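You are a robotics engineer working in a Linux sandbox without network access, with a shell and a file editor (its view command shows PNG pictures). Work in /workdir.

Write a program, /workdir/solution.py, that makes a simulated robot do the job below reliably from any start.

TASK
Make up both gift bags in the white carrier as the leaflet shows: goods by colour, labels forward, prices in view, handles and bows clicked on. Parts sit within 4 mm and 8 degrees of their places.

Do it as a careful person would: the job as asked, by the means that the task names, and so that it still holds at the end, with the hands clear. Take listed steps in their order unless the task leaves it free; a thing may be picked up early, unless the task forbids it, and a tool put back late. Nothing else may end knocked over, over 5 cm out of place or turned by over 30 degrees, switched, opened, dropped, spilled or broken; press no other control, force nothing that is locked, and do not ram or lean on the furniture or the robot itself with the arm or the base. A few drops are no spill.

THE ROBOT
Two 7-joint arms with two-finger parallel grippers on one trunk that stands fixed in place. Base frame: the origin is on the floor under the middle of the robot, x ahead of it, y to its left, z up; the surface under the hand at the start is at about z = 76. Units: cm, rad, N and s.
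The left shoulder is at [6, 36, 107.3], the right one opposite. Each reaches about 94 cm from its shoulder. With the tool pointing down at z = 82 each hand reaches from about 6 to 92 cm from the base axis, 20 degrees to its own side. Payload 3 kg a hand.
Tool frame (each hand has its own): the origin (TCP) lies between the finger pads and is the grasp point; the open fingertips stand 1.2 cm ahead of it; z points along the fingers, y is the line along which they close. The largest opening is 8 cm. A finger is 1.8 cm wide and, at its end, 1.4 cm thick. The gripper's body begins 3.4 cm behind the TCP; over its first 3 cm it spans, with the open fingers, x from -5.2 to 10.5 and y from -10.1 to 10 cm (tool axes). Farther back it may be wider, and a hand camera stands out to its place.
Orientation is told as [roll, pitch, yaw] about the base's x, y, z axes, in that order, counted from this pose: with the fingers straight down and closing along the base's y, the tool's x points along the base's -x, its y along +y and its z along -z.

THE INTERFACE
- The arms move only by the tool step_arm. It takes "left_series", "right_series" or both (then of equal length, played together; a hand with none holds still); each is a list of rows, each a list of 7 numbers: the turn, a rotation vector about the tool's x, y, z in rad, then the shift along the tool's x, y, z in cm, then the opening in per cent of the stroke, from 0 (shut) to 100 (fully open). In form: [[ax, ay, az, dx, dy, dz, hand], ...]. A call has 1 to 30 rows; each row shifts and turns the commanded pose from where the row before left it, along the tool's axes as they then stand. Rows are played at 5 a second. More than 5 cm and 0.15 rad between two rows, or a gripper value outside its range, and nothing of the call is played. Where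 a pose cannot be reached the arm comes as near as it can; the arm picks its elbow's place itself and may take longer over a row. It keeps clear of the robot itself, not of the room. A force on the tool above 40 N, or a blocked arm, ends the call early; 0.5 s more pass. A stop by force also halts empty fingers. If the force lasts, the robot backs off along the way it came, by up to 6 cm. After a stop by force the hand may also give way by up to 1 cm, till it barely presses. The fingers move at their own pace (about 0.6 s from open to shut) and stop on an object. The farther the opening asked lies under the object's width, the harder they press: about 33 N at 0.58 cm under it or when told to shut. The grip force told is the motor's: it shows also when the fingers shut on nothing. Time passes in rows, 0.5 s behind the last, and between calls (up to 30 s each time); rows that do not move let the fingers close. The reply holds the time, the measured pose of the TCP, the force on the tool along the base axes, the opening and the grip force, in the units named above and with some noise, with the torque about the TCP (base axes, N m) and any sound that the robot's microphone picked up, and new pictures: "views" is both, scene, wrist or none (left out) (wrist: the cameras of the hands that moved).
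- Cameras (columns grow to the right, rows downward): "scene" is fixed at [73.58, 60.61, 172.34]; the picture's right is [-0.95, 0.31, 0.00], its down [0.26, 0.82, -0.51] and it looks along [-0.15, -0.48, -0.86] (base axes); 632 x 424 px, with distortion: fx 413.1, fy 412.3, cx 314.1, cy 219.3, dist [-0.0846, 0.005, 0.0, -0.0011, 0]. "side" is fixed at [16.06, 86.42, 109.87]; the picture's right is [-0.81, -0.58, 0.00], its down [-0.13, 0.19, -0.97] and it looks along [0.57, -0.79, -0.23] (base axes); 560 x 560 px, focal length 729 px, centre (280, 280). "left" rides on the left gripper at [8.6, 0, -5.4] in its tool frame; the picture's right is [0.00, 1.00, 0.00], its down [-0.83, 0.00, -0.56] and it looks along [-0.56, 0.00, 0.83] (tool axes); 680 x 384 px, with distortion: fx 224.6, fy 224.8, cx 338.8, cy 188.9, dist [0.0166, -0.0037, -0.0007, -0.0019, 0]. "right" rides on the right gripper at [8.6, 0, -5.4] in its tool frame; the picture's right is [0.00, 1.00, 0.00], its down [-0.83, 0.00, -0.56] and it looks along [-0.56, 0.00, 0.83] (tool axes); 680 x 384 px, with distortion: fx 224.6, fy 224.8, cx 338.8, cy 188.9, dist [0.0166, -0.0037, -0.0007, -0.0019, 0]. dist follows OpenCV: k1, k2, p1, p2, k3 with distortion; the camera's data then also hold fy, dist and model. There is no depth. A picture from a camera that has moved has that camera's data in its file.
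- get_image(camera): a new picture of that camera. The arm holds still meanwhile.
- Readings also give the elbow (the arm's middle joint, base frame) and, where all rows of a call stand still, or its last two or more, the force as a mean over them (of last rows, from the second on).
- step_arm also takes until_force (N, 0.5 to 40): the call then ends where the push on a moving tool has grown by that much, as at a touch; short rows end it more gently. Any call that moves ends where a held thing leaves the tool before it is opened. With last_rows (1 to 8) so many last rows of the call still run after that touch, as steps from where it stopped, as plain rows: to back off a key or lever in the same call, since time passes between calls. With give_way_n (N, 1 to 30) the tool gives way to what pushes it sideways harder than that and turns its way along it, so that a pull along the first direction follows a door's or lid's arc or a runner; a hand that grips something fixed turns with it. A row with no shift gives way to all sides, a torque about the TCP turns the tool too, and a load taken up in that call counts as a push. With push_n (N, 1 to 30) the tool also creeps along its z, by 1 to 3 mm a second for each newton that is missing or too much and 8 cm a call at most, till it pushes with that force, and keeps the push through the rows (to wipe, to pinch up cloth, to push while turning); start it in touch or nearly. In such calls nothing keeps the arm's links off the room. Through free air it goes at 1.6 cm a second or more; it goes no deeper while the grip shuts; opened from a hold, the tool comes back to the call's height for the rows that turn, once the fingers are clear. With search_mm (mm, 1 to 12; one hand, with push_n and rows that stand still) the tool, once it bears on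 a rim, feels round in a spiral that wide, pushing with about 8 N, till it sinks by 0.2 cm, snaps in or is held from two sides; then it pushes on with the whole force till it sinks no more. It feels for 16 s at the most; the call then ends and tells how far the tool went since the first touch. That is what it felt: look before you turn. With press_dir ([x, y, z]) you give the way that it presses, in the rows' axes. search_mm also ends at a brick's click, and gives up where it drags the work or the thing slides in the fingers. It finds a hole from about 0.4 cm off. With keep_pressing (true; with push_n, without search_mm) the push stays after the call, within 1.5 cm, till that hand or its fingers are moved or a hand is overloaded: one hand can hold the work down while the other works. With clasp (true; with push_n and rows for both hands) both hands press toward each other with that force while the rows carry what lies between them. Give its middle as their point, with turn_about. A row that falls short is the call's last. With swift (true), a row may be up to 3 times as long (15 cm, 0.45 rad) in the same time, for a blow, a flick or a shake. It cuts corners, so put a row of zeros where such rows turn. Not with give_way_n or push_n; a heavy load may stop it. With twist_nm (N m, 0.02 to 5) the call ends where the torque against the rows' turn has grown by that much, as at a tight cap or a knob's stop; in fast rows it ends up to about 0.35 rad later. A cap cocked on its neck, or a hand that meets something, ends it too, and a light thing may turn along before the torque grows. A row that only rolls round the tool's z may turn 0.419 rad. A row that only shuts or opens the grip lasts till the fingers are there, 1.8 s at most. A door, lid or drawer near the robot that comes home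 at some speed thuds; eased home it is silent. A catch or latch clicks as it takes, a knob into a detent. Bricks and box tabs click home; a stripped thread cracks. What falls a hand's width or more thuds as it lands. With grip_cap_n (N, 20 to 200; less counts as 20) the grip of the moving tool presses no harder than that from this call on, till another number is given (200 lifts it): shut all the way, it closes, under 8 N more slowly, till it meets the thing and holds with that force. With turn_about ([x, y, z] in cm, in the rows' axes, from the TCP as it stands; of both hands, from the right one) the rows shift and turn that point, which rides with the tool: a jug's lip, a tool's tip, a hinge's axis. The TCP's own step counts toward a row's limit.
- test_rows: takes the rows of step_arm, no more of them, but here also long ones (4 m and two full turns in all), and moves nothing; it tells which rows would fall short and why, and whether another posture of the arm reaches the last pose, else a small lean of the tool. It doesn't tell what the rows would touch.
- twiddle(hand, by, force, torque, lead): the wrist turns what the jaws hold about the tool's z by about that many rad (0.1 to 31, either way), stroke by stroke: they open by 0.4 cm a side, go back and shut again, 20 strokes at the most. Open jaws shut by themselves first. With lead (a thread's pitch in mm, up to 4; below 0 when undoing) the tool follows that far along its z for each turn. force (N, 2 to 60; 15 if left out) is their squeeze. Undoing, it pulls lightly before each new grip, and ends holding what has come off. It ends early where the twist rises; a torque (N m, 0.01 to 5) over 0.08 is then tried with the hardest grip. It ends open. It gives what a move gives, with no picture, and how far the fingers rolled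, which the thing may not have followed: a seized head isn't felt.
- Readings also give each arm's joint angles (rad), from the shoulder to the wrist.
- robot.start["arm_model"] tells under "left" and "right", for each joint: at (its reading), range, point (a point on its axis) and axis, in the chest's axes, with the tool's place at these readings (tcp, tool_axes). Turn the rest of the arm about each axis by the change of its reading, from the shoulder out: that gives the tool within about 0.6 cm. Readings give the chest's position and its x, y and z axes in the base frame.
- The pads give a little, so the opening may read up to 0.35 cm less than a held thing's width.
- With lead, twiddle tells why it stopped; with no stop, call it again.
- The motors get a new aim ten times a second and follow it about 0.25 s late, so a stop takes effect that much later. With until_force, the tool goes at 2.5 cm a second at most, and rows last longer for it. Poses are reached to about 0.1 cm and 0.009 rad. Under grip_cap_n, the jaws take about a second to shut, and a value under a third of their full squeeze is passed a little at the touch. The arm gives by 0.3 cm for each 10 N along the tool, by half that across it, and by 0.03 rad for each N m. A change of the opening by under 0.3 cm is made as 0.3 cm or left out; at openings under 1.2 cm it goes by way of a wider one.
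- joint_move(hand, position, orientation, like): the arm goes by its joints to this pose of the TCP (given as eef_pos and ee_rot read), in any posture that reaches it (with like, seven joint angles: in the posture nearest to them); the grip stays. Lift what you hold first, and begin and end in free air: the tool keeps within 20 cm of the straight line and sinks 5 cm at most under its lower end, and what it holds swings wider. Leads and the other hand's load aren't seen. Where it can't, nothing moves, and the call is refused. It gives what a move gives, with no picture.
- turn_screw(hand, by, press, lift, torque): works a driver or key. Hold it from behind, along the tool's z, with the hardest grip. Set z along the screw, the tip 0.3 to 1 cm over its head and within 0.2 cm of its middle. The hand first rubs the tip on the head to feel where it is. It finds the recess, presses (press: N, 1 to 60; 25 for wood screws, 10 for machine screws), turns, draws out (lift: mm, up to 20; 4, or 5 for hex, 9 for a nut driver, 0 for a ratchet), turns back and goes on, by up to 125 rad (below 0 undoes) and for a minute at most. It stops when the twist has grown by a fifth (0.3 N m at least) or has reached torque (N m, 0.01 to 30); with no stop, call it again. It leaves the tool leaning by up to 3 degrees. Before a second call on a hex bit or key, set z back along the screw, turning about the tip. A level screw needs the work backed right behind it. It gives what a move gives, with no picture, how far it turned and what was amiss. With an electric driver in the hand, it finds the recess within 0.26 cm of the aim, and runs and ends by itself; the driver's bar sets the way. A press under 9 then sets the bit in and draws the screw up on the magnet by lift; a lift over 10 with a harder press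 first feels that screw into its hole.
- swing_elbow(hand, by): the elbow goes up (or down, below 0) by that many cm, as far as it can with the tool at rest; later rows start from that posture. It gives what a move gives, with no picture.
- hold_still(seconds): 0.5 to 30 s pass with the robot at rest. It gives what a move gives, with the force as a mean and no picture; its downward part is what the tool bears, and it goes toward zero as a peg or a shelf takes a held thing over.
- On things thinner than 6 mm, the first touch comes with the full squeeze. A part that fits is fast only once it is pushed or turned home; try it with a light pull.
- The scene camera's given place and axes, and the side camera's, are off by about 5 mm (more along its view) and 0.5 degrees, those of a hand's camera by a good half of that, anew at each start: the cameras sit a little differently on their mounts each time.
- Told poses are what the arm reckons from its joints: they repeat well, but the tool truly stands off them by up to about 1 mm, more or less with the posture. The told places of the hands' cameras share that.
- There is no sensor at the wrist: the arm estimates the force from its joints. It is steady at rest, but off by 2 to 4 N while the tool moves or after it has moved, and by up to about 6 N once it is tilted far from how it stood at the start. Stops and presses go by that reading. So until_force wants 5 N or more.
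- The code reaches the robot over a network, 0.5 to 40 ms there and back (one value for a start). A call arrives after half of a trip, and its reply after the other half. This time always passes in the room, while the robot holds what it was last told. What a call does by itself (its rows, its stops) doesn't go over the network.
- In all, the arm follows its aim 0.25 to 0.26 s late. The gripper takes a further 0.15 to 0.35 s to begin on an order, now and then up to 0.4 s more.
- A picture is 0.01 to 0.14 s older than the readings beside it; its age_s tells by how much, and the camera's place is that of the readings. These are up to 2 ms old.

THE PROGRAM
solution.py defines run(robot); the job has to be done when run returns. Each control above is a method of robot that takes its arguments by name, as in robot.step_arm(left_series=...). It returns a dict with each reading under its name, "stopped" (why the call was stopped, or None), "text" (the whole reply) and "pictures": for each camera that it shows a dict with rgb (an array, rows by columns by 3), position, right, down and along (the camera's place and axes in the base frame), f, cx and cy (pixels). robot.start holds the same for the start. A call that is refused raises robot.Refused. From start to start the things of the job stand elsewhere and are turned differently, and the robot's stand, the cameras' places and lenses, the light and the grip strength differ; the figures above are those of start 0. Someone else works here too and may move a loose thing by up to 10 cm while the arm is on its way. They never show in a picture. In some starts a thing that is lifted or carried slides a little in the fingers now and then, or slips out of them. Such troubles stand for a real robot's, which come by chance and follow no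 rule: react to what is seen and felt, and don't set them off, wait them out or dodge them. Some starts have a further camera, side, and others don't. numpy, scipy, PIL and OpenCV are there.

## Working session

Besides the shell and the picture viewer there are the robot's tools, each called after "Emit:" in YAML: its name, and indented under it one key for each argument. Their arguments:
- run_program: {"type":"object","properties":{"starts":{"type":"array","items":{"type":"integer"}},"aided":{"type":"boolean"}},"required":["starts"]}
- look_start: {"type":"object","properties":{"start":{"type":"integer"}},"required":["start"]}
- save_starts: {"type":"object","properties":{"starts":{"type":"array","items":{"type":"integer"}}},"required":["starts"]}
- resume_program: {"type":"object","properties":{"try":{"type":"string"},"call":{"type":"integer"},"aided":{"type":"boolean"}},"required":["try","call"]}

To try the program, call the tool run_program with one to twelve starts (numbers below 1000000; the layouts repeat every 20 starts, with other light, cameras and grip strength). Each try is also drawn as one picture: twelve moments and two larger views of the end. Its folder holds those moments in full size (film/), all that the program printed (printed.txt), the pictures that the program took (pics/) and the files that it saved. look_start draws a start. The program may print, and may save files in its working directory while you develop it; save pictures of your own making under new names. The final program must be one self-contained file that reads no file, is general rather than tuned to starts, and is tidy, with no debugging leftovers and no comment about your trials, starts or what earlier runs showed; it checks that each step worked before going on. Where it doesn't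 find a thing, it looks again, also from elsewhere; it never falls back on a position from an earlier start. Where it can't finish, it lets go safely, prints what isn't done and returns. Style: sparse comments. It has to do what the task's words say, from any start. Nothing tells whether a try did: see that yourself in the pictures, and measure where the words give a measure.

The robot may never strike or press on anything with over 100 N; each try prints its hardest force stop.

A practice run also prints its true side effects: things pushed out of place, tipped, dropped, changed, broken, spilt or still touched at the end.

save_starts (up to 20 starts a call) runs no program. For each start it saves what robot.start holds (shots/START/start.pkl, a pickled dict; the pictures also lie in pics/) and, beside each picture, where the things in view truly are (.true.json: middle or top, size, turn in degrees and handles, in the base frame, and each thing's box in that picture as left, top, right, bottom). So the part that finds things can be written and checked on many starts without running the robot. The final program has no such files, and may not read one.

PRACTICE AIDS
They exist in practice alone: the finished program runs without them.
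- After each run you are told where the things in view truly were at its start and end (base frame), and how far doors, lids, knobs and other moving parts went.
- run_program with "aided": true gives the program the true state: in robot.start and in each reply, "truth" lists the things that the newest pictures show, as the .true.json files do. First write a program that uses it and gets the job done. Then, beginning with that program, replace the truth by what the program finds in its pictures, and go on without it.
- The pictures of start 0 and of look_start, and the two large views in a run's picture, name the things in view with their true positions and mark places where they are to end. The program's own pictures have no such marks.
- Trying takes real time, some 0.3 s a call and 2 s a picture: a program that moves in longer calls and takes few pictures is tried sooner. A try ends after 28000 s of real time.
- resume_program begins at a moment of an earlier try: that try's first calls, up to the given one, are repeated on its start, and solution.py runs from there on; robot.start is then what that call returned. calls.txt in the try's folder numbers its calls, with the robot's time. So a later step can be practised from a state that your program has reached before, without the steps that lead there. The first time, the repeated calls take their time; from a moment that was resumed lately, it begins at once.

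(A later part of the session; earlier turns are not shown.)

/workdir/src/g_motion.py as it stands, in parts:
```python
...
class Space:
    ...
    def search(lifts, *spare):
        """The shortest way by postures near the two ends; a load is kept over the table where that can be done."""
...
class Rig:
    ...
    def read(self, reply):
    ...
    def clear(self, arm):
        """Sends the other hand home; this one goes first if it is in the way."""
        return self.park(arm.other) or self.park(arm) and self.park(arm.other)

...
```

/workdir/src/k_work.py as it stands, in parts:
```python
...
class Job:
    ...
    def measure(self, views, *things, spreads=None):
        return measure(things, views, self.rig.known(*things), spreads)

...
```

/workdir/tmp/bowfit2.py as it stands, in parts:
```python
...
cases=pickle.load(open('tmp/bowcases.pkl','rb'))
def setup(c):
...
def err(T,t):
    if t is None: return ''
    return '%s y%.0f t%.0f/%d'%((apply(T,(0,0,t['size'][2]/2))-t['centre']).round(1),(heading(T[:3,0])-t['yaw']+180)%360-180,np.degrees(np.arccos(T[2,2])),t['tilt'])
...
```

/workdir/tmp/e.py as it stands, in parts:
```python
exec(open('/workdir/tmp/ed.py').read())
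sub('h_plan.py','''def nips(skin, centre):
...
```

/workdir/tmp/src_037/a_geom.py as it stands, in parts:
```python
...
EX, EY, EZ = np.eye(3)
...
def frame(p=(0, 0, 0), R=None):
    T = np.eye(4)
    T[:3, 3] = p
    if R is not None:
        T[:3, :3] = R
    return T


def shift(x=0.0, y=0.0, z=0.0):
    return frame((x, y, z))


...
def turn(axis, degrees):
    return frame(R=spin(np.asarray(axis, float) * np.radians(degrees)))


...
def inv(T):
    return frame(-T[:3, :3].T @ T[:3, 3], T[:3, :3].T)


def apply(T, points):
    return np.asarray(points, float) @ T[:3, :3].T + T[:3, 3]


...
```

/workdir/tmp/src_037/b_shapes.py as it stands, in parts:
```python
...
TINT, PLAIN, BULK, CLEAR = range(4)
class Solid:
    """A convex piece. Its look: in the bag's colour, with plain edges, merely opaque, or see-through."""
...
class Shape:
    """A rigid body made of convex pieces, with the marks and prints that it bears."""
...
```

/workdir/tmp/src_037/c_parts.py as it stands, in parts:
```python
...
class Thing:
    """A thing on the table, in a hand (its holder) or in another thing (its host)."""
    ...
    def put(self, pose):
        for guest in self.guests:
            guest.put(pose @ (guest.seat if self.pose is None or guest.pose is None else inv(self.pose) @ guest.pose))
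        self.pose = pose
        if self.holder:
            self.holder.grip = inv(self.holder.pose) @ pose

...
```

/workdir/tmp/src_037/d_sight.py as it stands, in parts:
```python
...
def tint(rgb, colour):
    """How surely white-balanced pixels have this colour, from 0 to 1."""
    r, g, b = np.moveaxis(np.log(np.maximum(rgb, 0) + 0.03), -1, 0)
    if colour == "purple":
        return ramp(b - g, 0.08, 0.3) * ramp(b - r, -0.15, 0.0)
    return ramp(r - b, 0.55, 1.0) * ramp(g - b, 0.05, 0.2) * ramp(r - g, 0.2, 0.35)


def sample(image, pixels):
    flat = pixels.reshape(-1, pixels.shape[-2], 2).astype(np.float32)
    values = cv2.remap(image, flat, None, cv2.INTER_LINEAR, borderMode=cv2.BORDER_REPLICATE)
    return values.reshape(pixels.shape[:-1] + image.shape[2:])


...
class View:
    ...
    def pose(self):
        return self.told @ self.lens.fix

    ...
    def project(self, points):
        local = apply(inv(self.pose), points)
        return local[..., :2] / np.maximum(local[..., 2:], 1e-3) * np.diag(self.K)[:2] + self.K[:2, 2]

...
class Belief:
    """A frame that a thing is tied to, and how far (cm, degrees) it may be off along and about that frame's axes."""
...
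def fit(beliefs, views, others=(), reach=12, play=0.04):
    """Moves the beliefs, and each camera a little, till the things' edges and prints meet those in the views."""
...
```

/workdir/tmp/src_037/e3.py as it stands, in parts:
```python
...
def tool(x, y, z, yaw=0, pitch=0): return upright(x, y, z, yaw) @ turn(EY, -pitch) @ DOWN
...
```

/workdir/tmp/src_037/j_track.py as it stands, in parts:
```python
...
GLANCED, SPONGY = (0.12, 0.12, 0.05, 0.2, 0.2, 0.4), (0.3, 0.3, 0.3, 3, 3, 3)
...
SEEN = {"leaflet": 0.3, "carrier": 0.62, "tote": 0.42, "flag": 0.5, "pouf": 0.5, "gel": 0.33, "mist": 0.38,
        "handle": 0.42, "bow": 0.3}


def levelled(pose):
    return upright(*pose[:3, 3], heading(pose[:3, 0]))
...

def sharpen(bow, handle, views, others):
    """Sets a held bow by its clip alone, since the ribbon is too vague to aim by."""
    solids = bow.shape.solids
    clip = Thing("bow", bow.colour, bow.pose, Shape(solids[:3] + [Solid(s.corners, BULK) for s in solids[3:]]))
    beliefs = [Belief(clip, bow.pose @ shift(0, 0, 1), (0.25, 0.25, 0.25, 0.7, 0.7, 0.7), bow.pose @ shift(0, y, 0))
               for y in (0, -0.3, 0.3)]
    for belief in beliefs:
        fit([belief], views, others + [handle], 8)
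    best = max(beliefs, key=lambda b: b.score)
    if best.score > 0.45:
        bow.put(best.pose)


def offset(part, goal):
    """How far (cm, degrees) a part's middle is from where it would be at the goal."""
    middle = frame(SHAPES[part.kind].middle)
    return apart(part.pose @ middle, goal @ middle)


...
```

```bash
cd /workdir && python - <<'EOF'
import glob,re,numpy as np
R={}
for f in glob.glob('runs/0[1-4]*/trace.txt'):
    if int(f[5:8])<18: continue
    tag=''
    for l in open(f):
        m=re.match(r' \w+ bow (\w+)',l)
        if m: tag=m.group(1)
        m=re.search(r'(fit \[.*\]|find) \w+ bow .*err \[(.*)\] yaw (\S+) tilt (\S+)/(\d+)',l)
        if m and abs(float(m.group(3)))<12: R.setdefault((tag,m.group(1)[:3],int(m.group(5))<15),[]).append([*map(float,m.group(2).split()),float(m.group(3))])
for k,v in sorted(R.items()): v=np.array(v); print(k,len(v),np.median(v,0).round(2),v.std(0).round(2))
EOF
```

```text
('', 'fin', False) 4 [ 0.03  0.   -0.06  0.55] [0.07 0.04 0.06 0.57]
('', 'fit', False) 153 [ 0.05 -0.03 -0.04  0.5 ] [0.42 0.19 0.07 0.65]
('', 'fit', True) 45 [ 0.02 -0.12 -0.07 -1.  ] [0.08 0.06 0.07 0.94]
('fetch', 'fit', False) 176 [ 0.    0.   -0.09  0.9 ] [0.09 0.09 0.09 1.04]
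('fetch', 'fit', True) 33 [-0.01 -0.06  0.   -0.9 ] [0.08 0.17 0.13 1.35]
('hand_over', 'fit', False) 210 [ 0.    0.02 -0.02 -1.2 ] [0.1  0.15 0.12 3.24]
('hand_over', 'fit', True) 18 [ 0.08 -0.12  0.12 -3.45] [0.05 0.07 0.1  2.33]
('inspect', 'fin', False) 219 [-0.01  0.   -0.07  1.1 ] [0.08 0.08 0.11 1.33]
('inspect', 'fin', True) 32 [-0.04 -0.09  0.02 -0.65] [0.06 0.08 0.09 0.82]
('inspect', 'fit', False) 16 [-0.02  0.02 -0.04  0.35] [0.07 0.07 0.09 1.68]
('inspect', 'fit', True) 1 [-0.03  0.06 -0.05 -1.8 ] [0. 0. 0. 0.]
('rest', 'fin', False) 8 [ 0.24 -2.45 22.78 -1.  ] [0. 0. 0. 0.]
('rest', 'fit', False) 8 [ 0.02 -0.15  0.05 -0.5 ] [0.01 0.01 0.01 0.13]
('seat', 'fit', False) 1 [-0.06 -0.15  0.04 -0.1 ] [0. 0. 0. 0.]
('seat', 'fit', True) 150 [-0.11 -0.07  0.04 -2.05] [0.12 0.1  0.07 2.33]
('seek', 'fin', False) 16 [ 0.02  0.01 -0.03  0.3 ] [0.06 0.08 0.07 1.96]
('seek', 'fin', True) 1 [ 0.01  0.02 -0.08 -0.5 ] [0. 0. 0. 0.]
('seek', 'fit', False) 60 [-0.07  0.    0.08  0.5 ] [ 2.07  0.6  15.99  0.86]
('seek', 'fit', True) 9 [ 0.05 -0.06 -0.06 -1.  ] [0.08 0.09 7.15 0.34]
('verify', 'fit', False) 2 [-3.77 -0.5  13.58  5.05] [0.06 0.18 0.   0.15]
('verify', 'fit', True) 125 [-0.04 -0.06  0.05 -1.  ] [0.08 0.18 0.09 1.11]
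```

```bash
cd /workdir && cat > tmp/bowfit4.py <<'EOF'
import sys
A=sys.argv[1:]; __name__='x'
exec(open('tmp/bowfit2.py').read())
for k in range(int(A[0]),len(cases),2):
    c=cases[k]; V,bow,handle,others,t=setup(c)
    if t is None: continue
    measure([bow,handle],V,others); T1=bow.pose; tool=bow.holder.pose; R=[]
    solids=bow.shape.solids
    for a in (0,-10,10):
        hub=frame(tool[:3,3],T1[:3,:3]); start=hub@turn(EX,a)@inv(hub)@T1
        b=Belief(bow,tool,SPONGY,start); fit([b],V,others+[handle],8)
        clip=Thing('bow',bow.colour,b.pose,Shape([Solid(s.corners,TINT if i in (1,2) else BULK) for i,s in enumerate(solids)]))
        d=Belief(clip,b.pose@shift(0,0,1),(0.25,0.25,0.25,0.7,0.7,0.7)); fit([d],V,others+[handle],8); R.append((b,d))
    print(k,c[0][5:],c[2][0],'ok' if c[3] else 'NO',c[4],' '.join('%.2f/%.2f@%.1f,%.1f'%(b.score,d.score,(inv(T1)@b.pose)[1,3],(inv(T1)@d.pose)[1,3]) for b,d in R),'|',err(T1,t),'|',err(max(R,key=lambda r:r[0].score)[0].pose,t),flush=True)
EOF
export OMP_NUM_THREADS=1 OPENBLAS_NUM_THREADS=1; (timeout 560 python tmp/bowfit4.py 0 > tmp/a.txt 2>&1 & timeout 560 python tmp/bowfit4.py 1 > tmp/b.txt 2>&1; wait); sort -n tmp/a.txt tmp/b.txt > tmp/c.txt; python - <<'EOF'
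import re,numpy as np
gaps=[]
for l in open('/workdir/tmp/c.txt'):
    m=np.array([[float(x) for x in g] for g in re.findall(r'(\d\.\d+)/(\d\.\d+)@(\S+),(\S+)',l)])
    far=np.abs(m[:,3]-m[0,3])>0.4
    if far.any():
        g=m[~far,:2].max(0)-m[far,:2].max(0); gaps.append(g)
        if g.min()<0.04: print(l.strip()[:190])
print(len(gaps),np.percentile(gaps,[5,25,50],axis=0))
EOF
```

```text
11 019_start81 p ok 1 0.45/0.51@0.0,-0.0 0.42/0.41@-0.8,-0.9 0.38/0.37@0.9,0.9 | [ 0.  -0.1  0.2] y-1 t6/5 | [ 0.  -0.1  0.1] y-1 t6/5
20 019_start88 p ok 1 0.51/0.58@0.0,0.0 0.48/0.40@-0.8,-0.9 0.42/0.50@0.6,0.2 | [-0.1 -0.1 -0. ] y-1 t4/4 | [-0.1 -0.1 -0. ] y-1 t3/4
38 020_start102 p ok 5 0.53/0.48@0.0,0.1 0.50/0.38@-0.7,-0.9 0.52/0.48@0.1,0.1 | [-0.2 -0.1  0.1] y-3 t3/4 | [-0.2 -0.1  0.1] y-2 t3/4
44 020_start110 p ok 2 0.51/0.58@0.0,0.1 0.49/0.44@-0.8,-1.0 0.42/0.41@1.0,1.0 | [-0.1  0.1  0.1] y-3 t4/3 | [-0.2  0.   0.1] y-2 t4/3
53 021_start120 p ok 1 0.52/0.45@0.0,0.1 0.46/0.44@-0.8,-0.8 0.39/0.21@0.8,1.0 | [-0.1  0.  -0.1] y-1 t7/6 | [-0.1  0.1 -0.1] y-2 t8/6
72 021_start128 o NO 6 0.46/0.46@-0.0,-0.0 0.47/0.48@-0.0,0.0 0.49/0.68@1.0,0.9 | [-0.4 -0.   0.1] y5 t4/7 | [-0.1 -0.2 -0.1] y3 t11/7
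73 021_start128 o NO 0 0.49/0.49@-0.0,-0.1 0.43/0.45@-1.0,-1.0 0.40/0.25@0.8,1.0 | [ 0.  -0.2  0. ] y-3 t8/7 | [-0.  -0.2 -0. ] y-2 t8/7
81 022_start132 p ok 1 0.56/0.42@0.0,-0.0 0.47/0.38@-0.8,-1.0 0.46/0.31@0.9,1.1 | [-0.   0.1  0.1] y-3 t0/3 | [0.  0.1 0.1] y-3 t0/3
124 025_start168 o ok 1 0.50/0.46@0.0,0.0 0.42/0.45@-0.8,-0.9 0.42/0.38@1.0,1.0 | [-0.2 -0.2 -0.1] y-6 t0/2 | [-0.1 -0.2 -0. ] y-5 t1/2
127 025_start170 p ok 1 0.50/0.47@0.0,0.1 0.46/0.51@-0.7,-0.9 0.39/0.31@0.7,0.3 | [-0.1 -0.1  0.2] y-1 t0/3 | [-0.  -0.2  0.2] y-1 t1/3
137 040_start201 p NO 2 0.46/0.34@0.0,-0.0 0.44/0.33@-0.0,-0.0 0.41/0.41@1.0,0.9 | [-0.2 -0.  -0. ] y-6 t2/12 | [-0.2 -0.1 -0. ] y-9 t2/12
138 040_start201 p NO 2 0.43/0.36@0.0,-0.1 0.37/0.33@-0.1,-0.1 0.43/0.41@0.8,0.9 | [-0.2 -0.   0. ] y-4 t1/11 | [-0.2 -0.1  0. ] y-4 t1/11
139 040_start201 p NO 2 0.43/0.35@0.1,-0.0 0.41/0.36@-0.1,-0.1 0.44/0.53@0.8,0.9 | [-0.2 -0.2 -0.1] y-7 t2/11 | [ 0.1 -0.1 -0. ] y-6 t10/11
140 040_start201 p NO 2 0.42/0.33@0.0,-0.0 0.37/0.32@-0.1,-0.0 0.44/0.47@0.8,0.8 | [-0.1 -0.   0. ] y-4 t1/11 | [ 0.1 -0.1  0. ] y-4 t10/11
149 040_start219 p ok 3 0.52/0.47@0.0,0.0 0.44/0.47@-0.9,-0.9 0.48/0.37@0.9,1.0 | [-0.1  0.1  0. ] y-3 t3/2 | [-0.1  0.   0. ] y-3 t3/2
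62 [[ 0.001  -0.069 ]
 [ 0.05    0.0825]
 [ 0.08    0.13  ]]
```

```bash
cd /workdir && python - <<'EOF'
exec(open('tmp/ed.py').read())
s=open('src/j_track.py').read(); i=s.index('def sharpen'); j=s.index('def offset')
s=s[:i]+'''def sharpen(bow, handle, views, others):
    """Sets a held bow by its clip alone, since the ribbon is too vague to aim by."""
    solids, hub = bow.shape.solids, shift(0, 0, bow.shape.high[2] - 2)
    clip = Thing("bow", bow.colour, bow.pose, Shape(solids[:3] + [Solid(s.corners, BULK) for s in solids[3:]]))
    prongs = np.vstack([(s.corners + 2 * s.corners.mean(0)) / 3 for s in solids[1:3]])
    starts = [bow.pose @ shift(0, y, 0) for y in (0, -0.3, 0.3)] + [bow.pose @ hub @ turn(EX, a) @ inv(hub) for a in (-10, 10)]
    beliefs = [Belief(clip, T @ shift(0, 0, 1), (0.25, 0.25, 0.25, 0.7, 0.7, 0.7), T) for T in starts]
    for belief in beliefs:
        fit([belief], views, others + [handle], 8)
        # The edges also match with one prong taken for the other, but then a prong lies off the colour.
        belief.score += np.mean([tint(sample(v.rgb, v.project(apply(belief.pose, prongs))[None]), bow.colour) for v in views])
    best = max(beliefs, key=lambda b: b.score)
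    bow.put((best.pose if best.score > 1 else bow.pose) @ turn(EZ, RIBBON_TWIST))


'''+s[j:]
s=s.replace('''        "handle": 0.42, "bow": 0.3}
''','''        "handle": 0.42, "bow": 0.3}
# A squeezed bow's outline is turned by so many degrees against its clip.
RIBBON_TWIST = 2
''')
open('src/j_track.py','w').write(s)
EOF
cat > tmp/bowfit5.py <<'EOF'
import sys
A=sys.argv[1:]; __name__='x'
exec(open('tmp/bowfit2.py').read())
_fit=fit; B=[]
def fit(b,*a): r=_fit(b,*a); B.append((b[0],b[0].score)); return r
for k in range(int(A[0]),len(cases),2):
    c=cases[k]; V,bow,handle,others,t=setup(c)
    measure([bow,handle],V,others); T1=bow.pose; B.clear(); sharpen(bow,handle,V,others)
    print(k,c[0][5:],c[2][0],'ok' if c[3] else 'NO',c[4],' '.join('%.2f/%.2f@%.1f'%(s,b.score-s,(inv(T1)@b.pose)[1,3]) for b,s in B),'|',err(bow.pose,t),flush=True)
EOF
export OMP_NUM_THREADS=1 OPENBLAS_NUM_THREADS=1; (timeout 560 python tmp/bowfit5.py 0 > tmp/a.txt 2>&1 & timeout 560 python tmp/bowfit5.py 1 > tmp/b.txt 2>&1; wait); sort -n tmp/a.txt tmp/b.txt > tmp/c.txt; python - <<'EOF'
import re,numpy as np
gaps=[];best=[]
for l in open('/workdir/tmp/c.txt'):
    m=np.array([[float(x) for x in g] for g in re.findall(r'(\d\.\d+)/(\d\.\d+)@(\S+)',l)])
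    s=m[:,:2].sum(1); b=s.argmax(); far=np.abs(m[:,2]-m[b,2])>0.4; best.append(m[b,:2])
    g=s[b]-s[far].max() if far.any() else 1; gaps.append(g)
    if g<0.15 or abs(m[b,2])>0.35 or s[b]<1.15: print(l.strip()[:190])
print(np.percentile(gaps,[5,25,50]),np.percentile(best,[0,5,25,50],axis=0))
EOF
```

```text
18 019_start87 p ok 1 0.46/0.68@0.0 0.47/0.67@0.0 0.45/0.68@0.1 0.42/0.62@-0.9 0.50/0.69@0.2 | [-0.5 -0.  -0.1] y-0 t15/4
19 019_start87 o ok 4 0.50/0.76@0.0 0.51/0.76@0.1 0.51/0.75@0.1 0.42/0.74@-1.0 0.40/0.70@0.9 | [-0.1 -0.1 -0. ] y0 t4/4
52 020_start118 o ok 1 0.33/0.60@0.1 0.34/0.59@0.0 0.35/0.60@0.1 0.43/0.60@-0.9 0.41/0.60@0.2 | [-0.4 -0.2 -0.1] y2 t10/3
53 021_start120 p ok 1 0.46/0.67@0.1 0.45/0.63@0.0 0.47/0.67@0.1 0.45/0.51@-0.8 0.33/0.38@1.0 | [ 0.   0.  -0.1] y1 t7/6
72 021_start128 o NO 6 0.54/0.75@-0.0 0.54/0.75@-0.1 0.54/0.75@-0.0 0.47/0.69@-0.1 0.64/0.86@0.9 | [-0.1 -0.2 -0.1] y6 t10/7
73 021_start128 o NO 0 0.54/0.72@-0.1 0.53/0.72@-0.1 0.55/0.71@-0.0 0.43/0.73@-1.0 0.30/0.58@0.9 | [-0.  -0.2 -0. ] y-1 t8/7
81 022_start132 p ok 1 0.48/0.82@-0.0 0.53/0.78@-0.1 0.50/0.82@-0.0 0.43/0.74@-1.0 0.33/0.71@1.0 | [-0.   0.1  0.1] y-1 t0/3
105 024_start139 p ok 1 0.42/0.76@-0.0 0.39/0.76@-0.0 0.41/0.77@0.0 0.38/0.75@-0.9 0.38/0.72@0.2 | [-0.1 -0.1 -0. ] y2 t5/3
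107 025_start160 p ok 1 0.35/0.63@-0.1 0.35/0.63@-0.1 0.35/0.63@-0.1 0.37/0.64@-1.0 0.33/0.64@0.1 | [-0.5  0.3 -0. ] y0 t6/3
124 025_start168 o ok 1 0.52/0.65@0.0 0.52/0.66@0.0 0.52/0.66@0.0 0.46/0.63@-0.9 0.36/0.67@1.0 | [-0.1 -0.3 -0. ] y-3 t0/2
125 025_start169 p ok 5 0.39/0.61@0.0 0.39/0.61@0.0 0.38/0.61@0.0 0.37/0.57@-0.2 0.39/0.61@0.2 | [-0.2 -0.1 -0.1] y-1 t7/10
127 025_start170 p ok 1 0.50/0.95@0.1 0.52/0.94@0.1 0.54/0.95@0.1 0.52/0.88@-0.8 0.33/0.73@1.0 | [ 0.  -0.1  0.1] y1 t1/3
133 028_start178 p ok 1 0.55/0.79@-0.0 0.50/0.76@-0.0 0.52/0.79@-0.0 0.50/0.75@-0.9 0.31/0.72@1.0 | [-0.2  0.   0.1] y1 t2/4
137 040_start201 p NO 2 0.33/0.61@-0.0 0.32/0.61@-0.0 0.30/0.58@0.0 0.19/0.36@-0.4 0.48/0.85@1.0 | [ 0.3 -0.   0. ] y-4 t9/12
138 040_start201 p NO 2 0.39/0.60@-0.0 0.36/0.61@-0.1 0.32/0.27@0.2 0.27/0.53@-0.4 0.45/0.88@0.9 | [0.1 0.  0.1] y-2 t10/11
139 040_start201 p NO 2 0.40/0.62@-0.1 0.43/0.62@-0.1 0.43/0.72@0.7 0.26/0.49@-0.3 0.50/0.80@0.8 | [-0.1 -0.1 -0.1] y-4 t12/11
140 040_start201 p NO 2 0.40/0.55@-0.0 0.39/0.60@-0.1 0.40/0.67@0.7 0.28/0.58@-0.3 0.45/0.86@0.8 | [ 0.1 -0.1  0.1] y-2 t10/11
[0.128 0.3   0.37 ] [[0.37   0.6   ]
 [0.45   0.7545]
 [0.57   0.85  ]
 [0.63   0.915 ]]
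```

```bash
cd /workdir && ls && wc -l src/* && grep -n "def sharpen" -A90 src/j_track.py
```

```text
build.sh
pics
runs
shots
solution.py
src
start0
tmp
   144 src/a_geom.py
   200 src/b_shapes.py
    67 src/b_templates.py
   159 src/c_parts.py
   172 src/d_sight.py
    12 src/e1.py
    24 src/e2.py
    39 src/e3.py
    41 src/e4.py
    71 src/e5.py
     7 src/e6.py
    52 src/e_calib.py
   260 src/f_find.py
   312 src/g_motion.py
   356 src/h_plan.py
   130 src/i_look.py
   124 src/j_track.py
   373 src/k_work.py
    67 src/m_main.py
    21 src/x_adopt.py
   111 src/x_dev.py
    17 src/x_drop.py
    92 src/x_explore.py
     5 src/x_only.py
    24 src/x_shed.py
    19 src/x_stop.py
    42 src/xlib.py
  2941 total
79:def sharpen(bow, handle, views, others):
80-    """Sets a held bow by its clip alone, since the ribbon is too vague to aim by."""
81-    solids, hub = bow.shape.solids, shift(0, 0, bow.shape.high[2] - 2)
82-    clip = Thing("bow", bow.colour, bow.pose, Shape(solids[:3] + [Solid(s.corners, BULK) for s in solids[3:]]))
83-    prongs = np.vstack([(s.corners + 2 * s.corners.mean(0)) / 3 for s in solids[1:3]])
84-    starts = [bow.pose @ shift(0, y, 0) for y in (0, -0.3, 0.3)] + [bow.pose @ hub @ turn(EX, a) @ inv(hub) for a in (-10, 10)]
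85-    beliefs = [Belief(clip, T @ shift(0, 0, 1), (0.25, 0.25, 0.25, 0.7, 0.7, 0.7), T) for T in starts]
86-    for belief in beliefs:
87-        fit([belief], views, others + [handle], 8)
88-        # The edges also match with one prong taken for the other, but then a prong lies off the colour.
89-        belief.score += np.mean([tint(sample(v.rgb, v.project(apply(belief.pose, prongs))[None]), bow.colour) for v in views])
90-    best = max(beliefs, key=lambda b: b.score)
91-    bow.put((best.pose if best.score > 1 else bow.pose) @ turn(EZ, RIBBON_TWIST))
92-
93-
94-def offset(part, goal):
95-    """How far (cm, degrees) a part's middle is from where it would be at the goal."""
96-    middle = frame(SHAPES[part.kind].middle)
97-    return apart(part.pose @ middle, goal @ middle)
98-
99-
100-def within(part, goal, far, wide):
101-    return np.less(offset(part, goal), (far, wide)).all()
102-
103-
104-def family(thing):
105-    return [thing] + [member for guest in thing.guests for member in family(guest)]
106-
107-
108-def audit(rig, views, wanted):
109-    """Checks on all that lies about, and searches for what has gone; tells whether the wanted thing is accounted for."""
110-    stands, moves, found = [t for t in rig.known() if t.kind in ("tray", "board")], [np.eye(4)], True
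111-    for thing in rig.known(*stands):
112-        if thing is wanted or not (thing.holder or thing.host):
113-            before, others = thing.pose, rig.known(*family(thing))
114-            shown = best_views(thing, before, views)
115-            missed = thing.adrift or (measure([thing], shown, others) if shown else thing is wanted)
116-            if missed and not find(thing, views, others, fallen=True) and thing is wanted:
117-                found = bool(shown) and not thing.adrift and thing.clarity > 0.7
118-            if not within(thing, before, 2, 180):
119-                thing.lodge(None)
120-                moves.append(levelled(thing.pose) @ inv(levelled(before)))
121-    for stand in stands:
122-        poses = [upright(*T[:2, 3], TABLE, heading(T[:3, 0])) for T in np.array(moves) @ stand.pose]
123-        stand.pose = max((refined(stand, T, views, rig.known(stand), SHIFTED) for T in poses), key=lambda b: b.score).pose
124-    return found
```

```bash
cd /workdir && cat tmp/bowfit5.py && cat tmp/ed.py && cat build.sh
```

```text
import sys
A=sys.argv[1:]; __name__='x'
exec(open('tmp/bowfit2.py').read())
_fit=fit; B=[]
def fit(b,*a): r=_fit(b,*a); B.append((b[0],b[0].score)); return r
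for k in range(int(A[0]),len(cases),2):
    c=cases[k]; V,bow,handle,others,t=setup(c)
    measure([bow,handle],V,others); T1=bow.pose; B.clear(); sharpen(bow,handle,V,others)
    print(k,c[0][5:],c[2][0],'ok' if c[3] else 'NO',c[4],' '.join('%.2f/%.2f@%.1f'%(s,b.score-s,(inv(T1)@b.pose)[1,3]) for b,s in B),'|',err(bow.pose,t),flush=True)
def sub(f,a,b,n=1):
    f='/workdir/src/'+f; s=open(f).read(); assert a in s,(f,a); open(f,'w').write(s.replace(a,b,n))
#!/bin/bash
# build.sh -> final solution.py ; build.sh dev [FILE...] -> with dev helpers ; build.sh resume RUNDIR CALL [FILE...]
cd /workdir
if [ "$1" = dev ]; then shift; cat src/[a-m]_*.py src/x_dev.py "$@" > solution.py
elif [ "$1" = resume ]; then (cat src/[a-m]_*.py src/x_dev.py; echo "RESUME=('/workdir/runs/$2',$3)"; shift 3; cat /dev/null "$@") > solution.py
else cat src/[a-m]_*.py > solution.py; fi
python -c "import ast;ast.parse(open('/workdir/solution.py').read())" && wc -l solution.py
```

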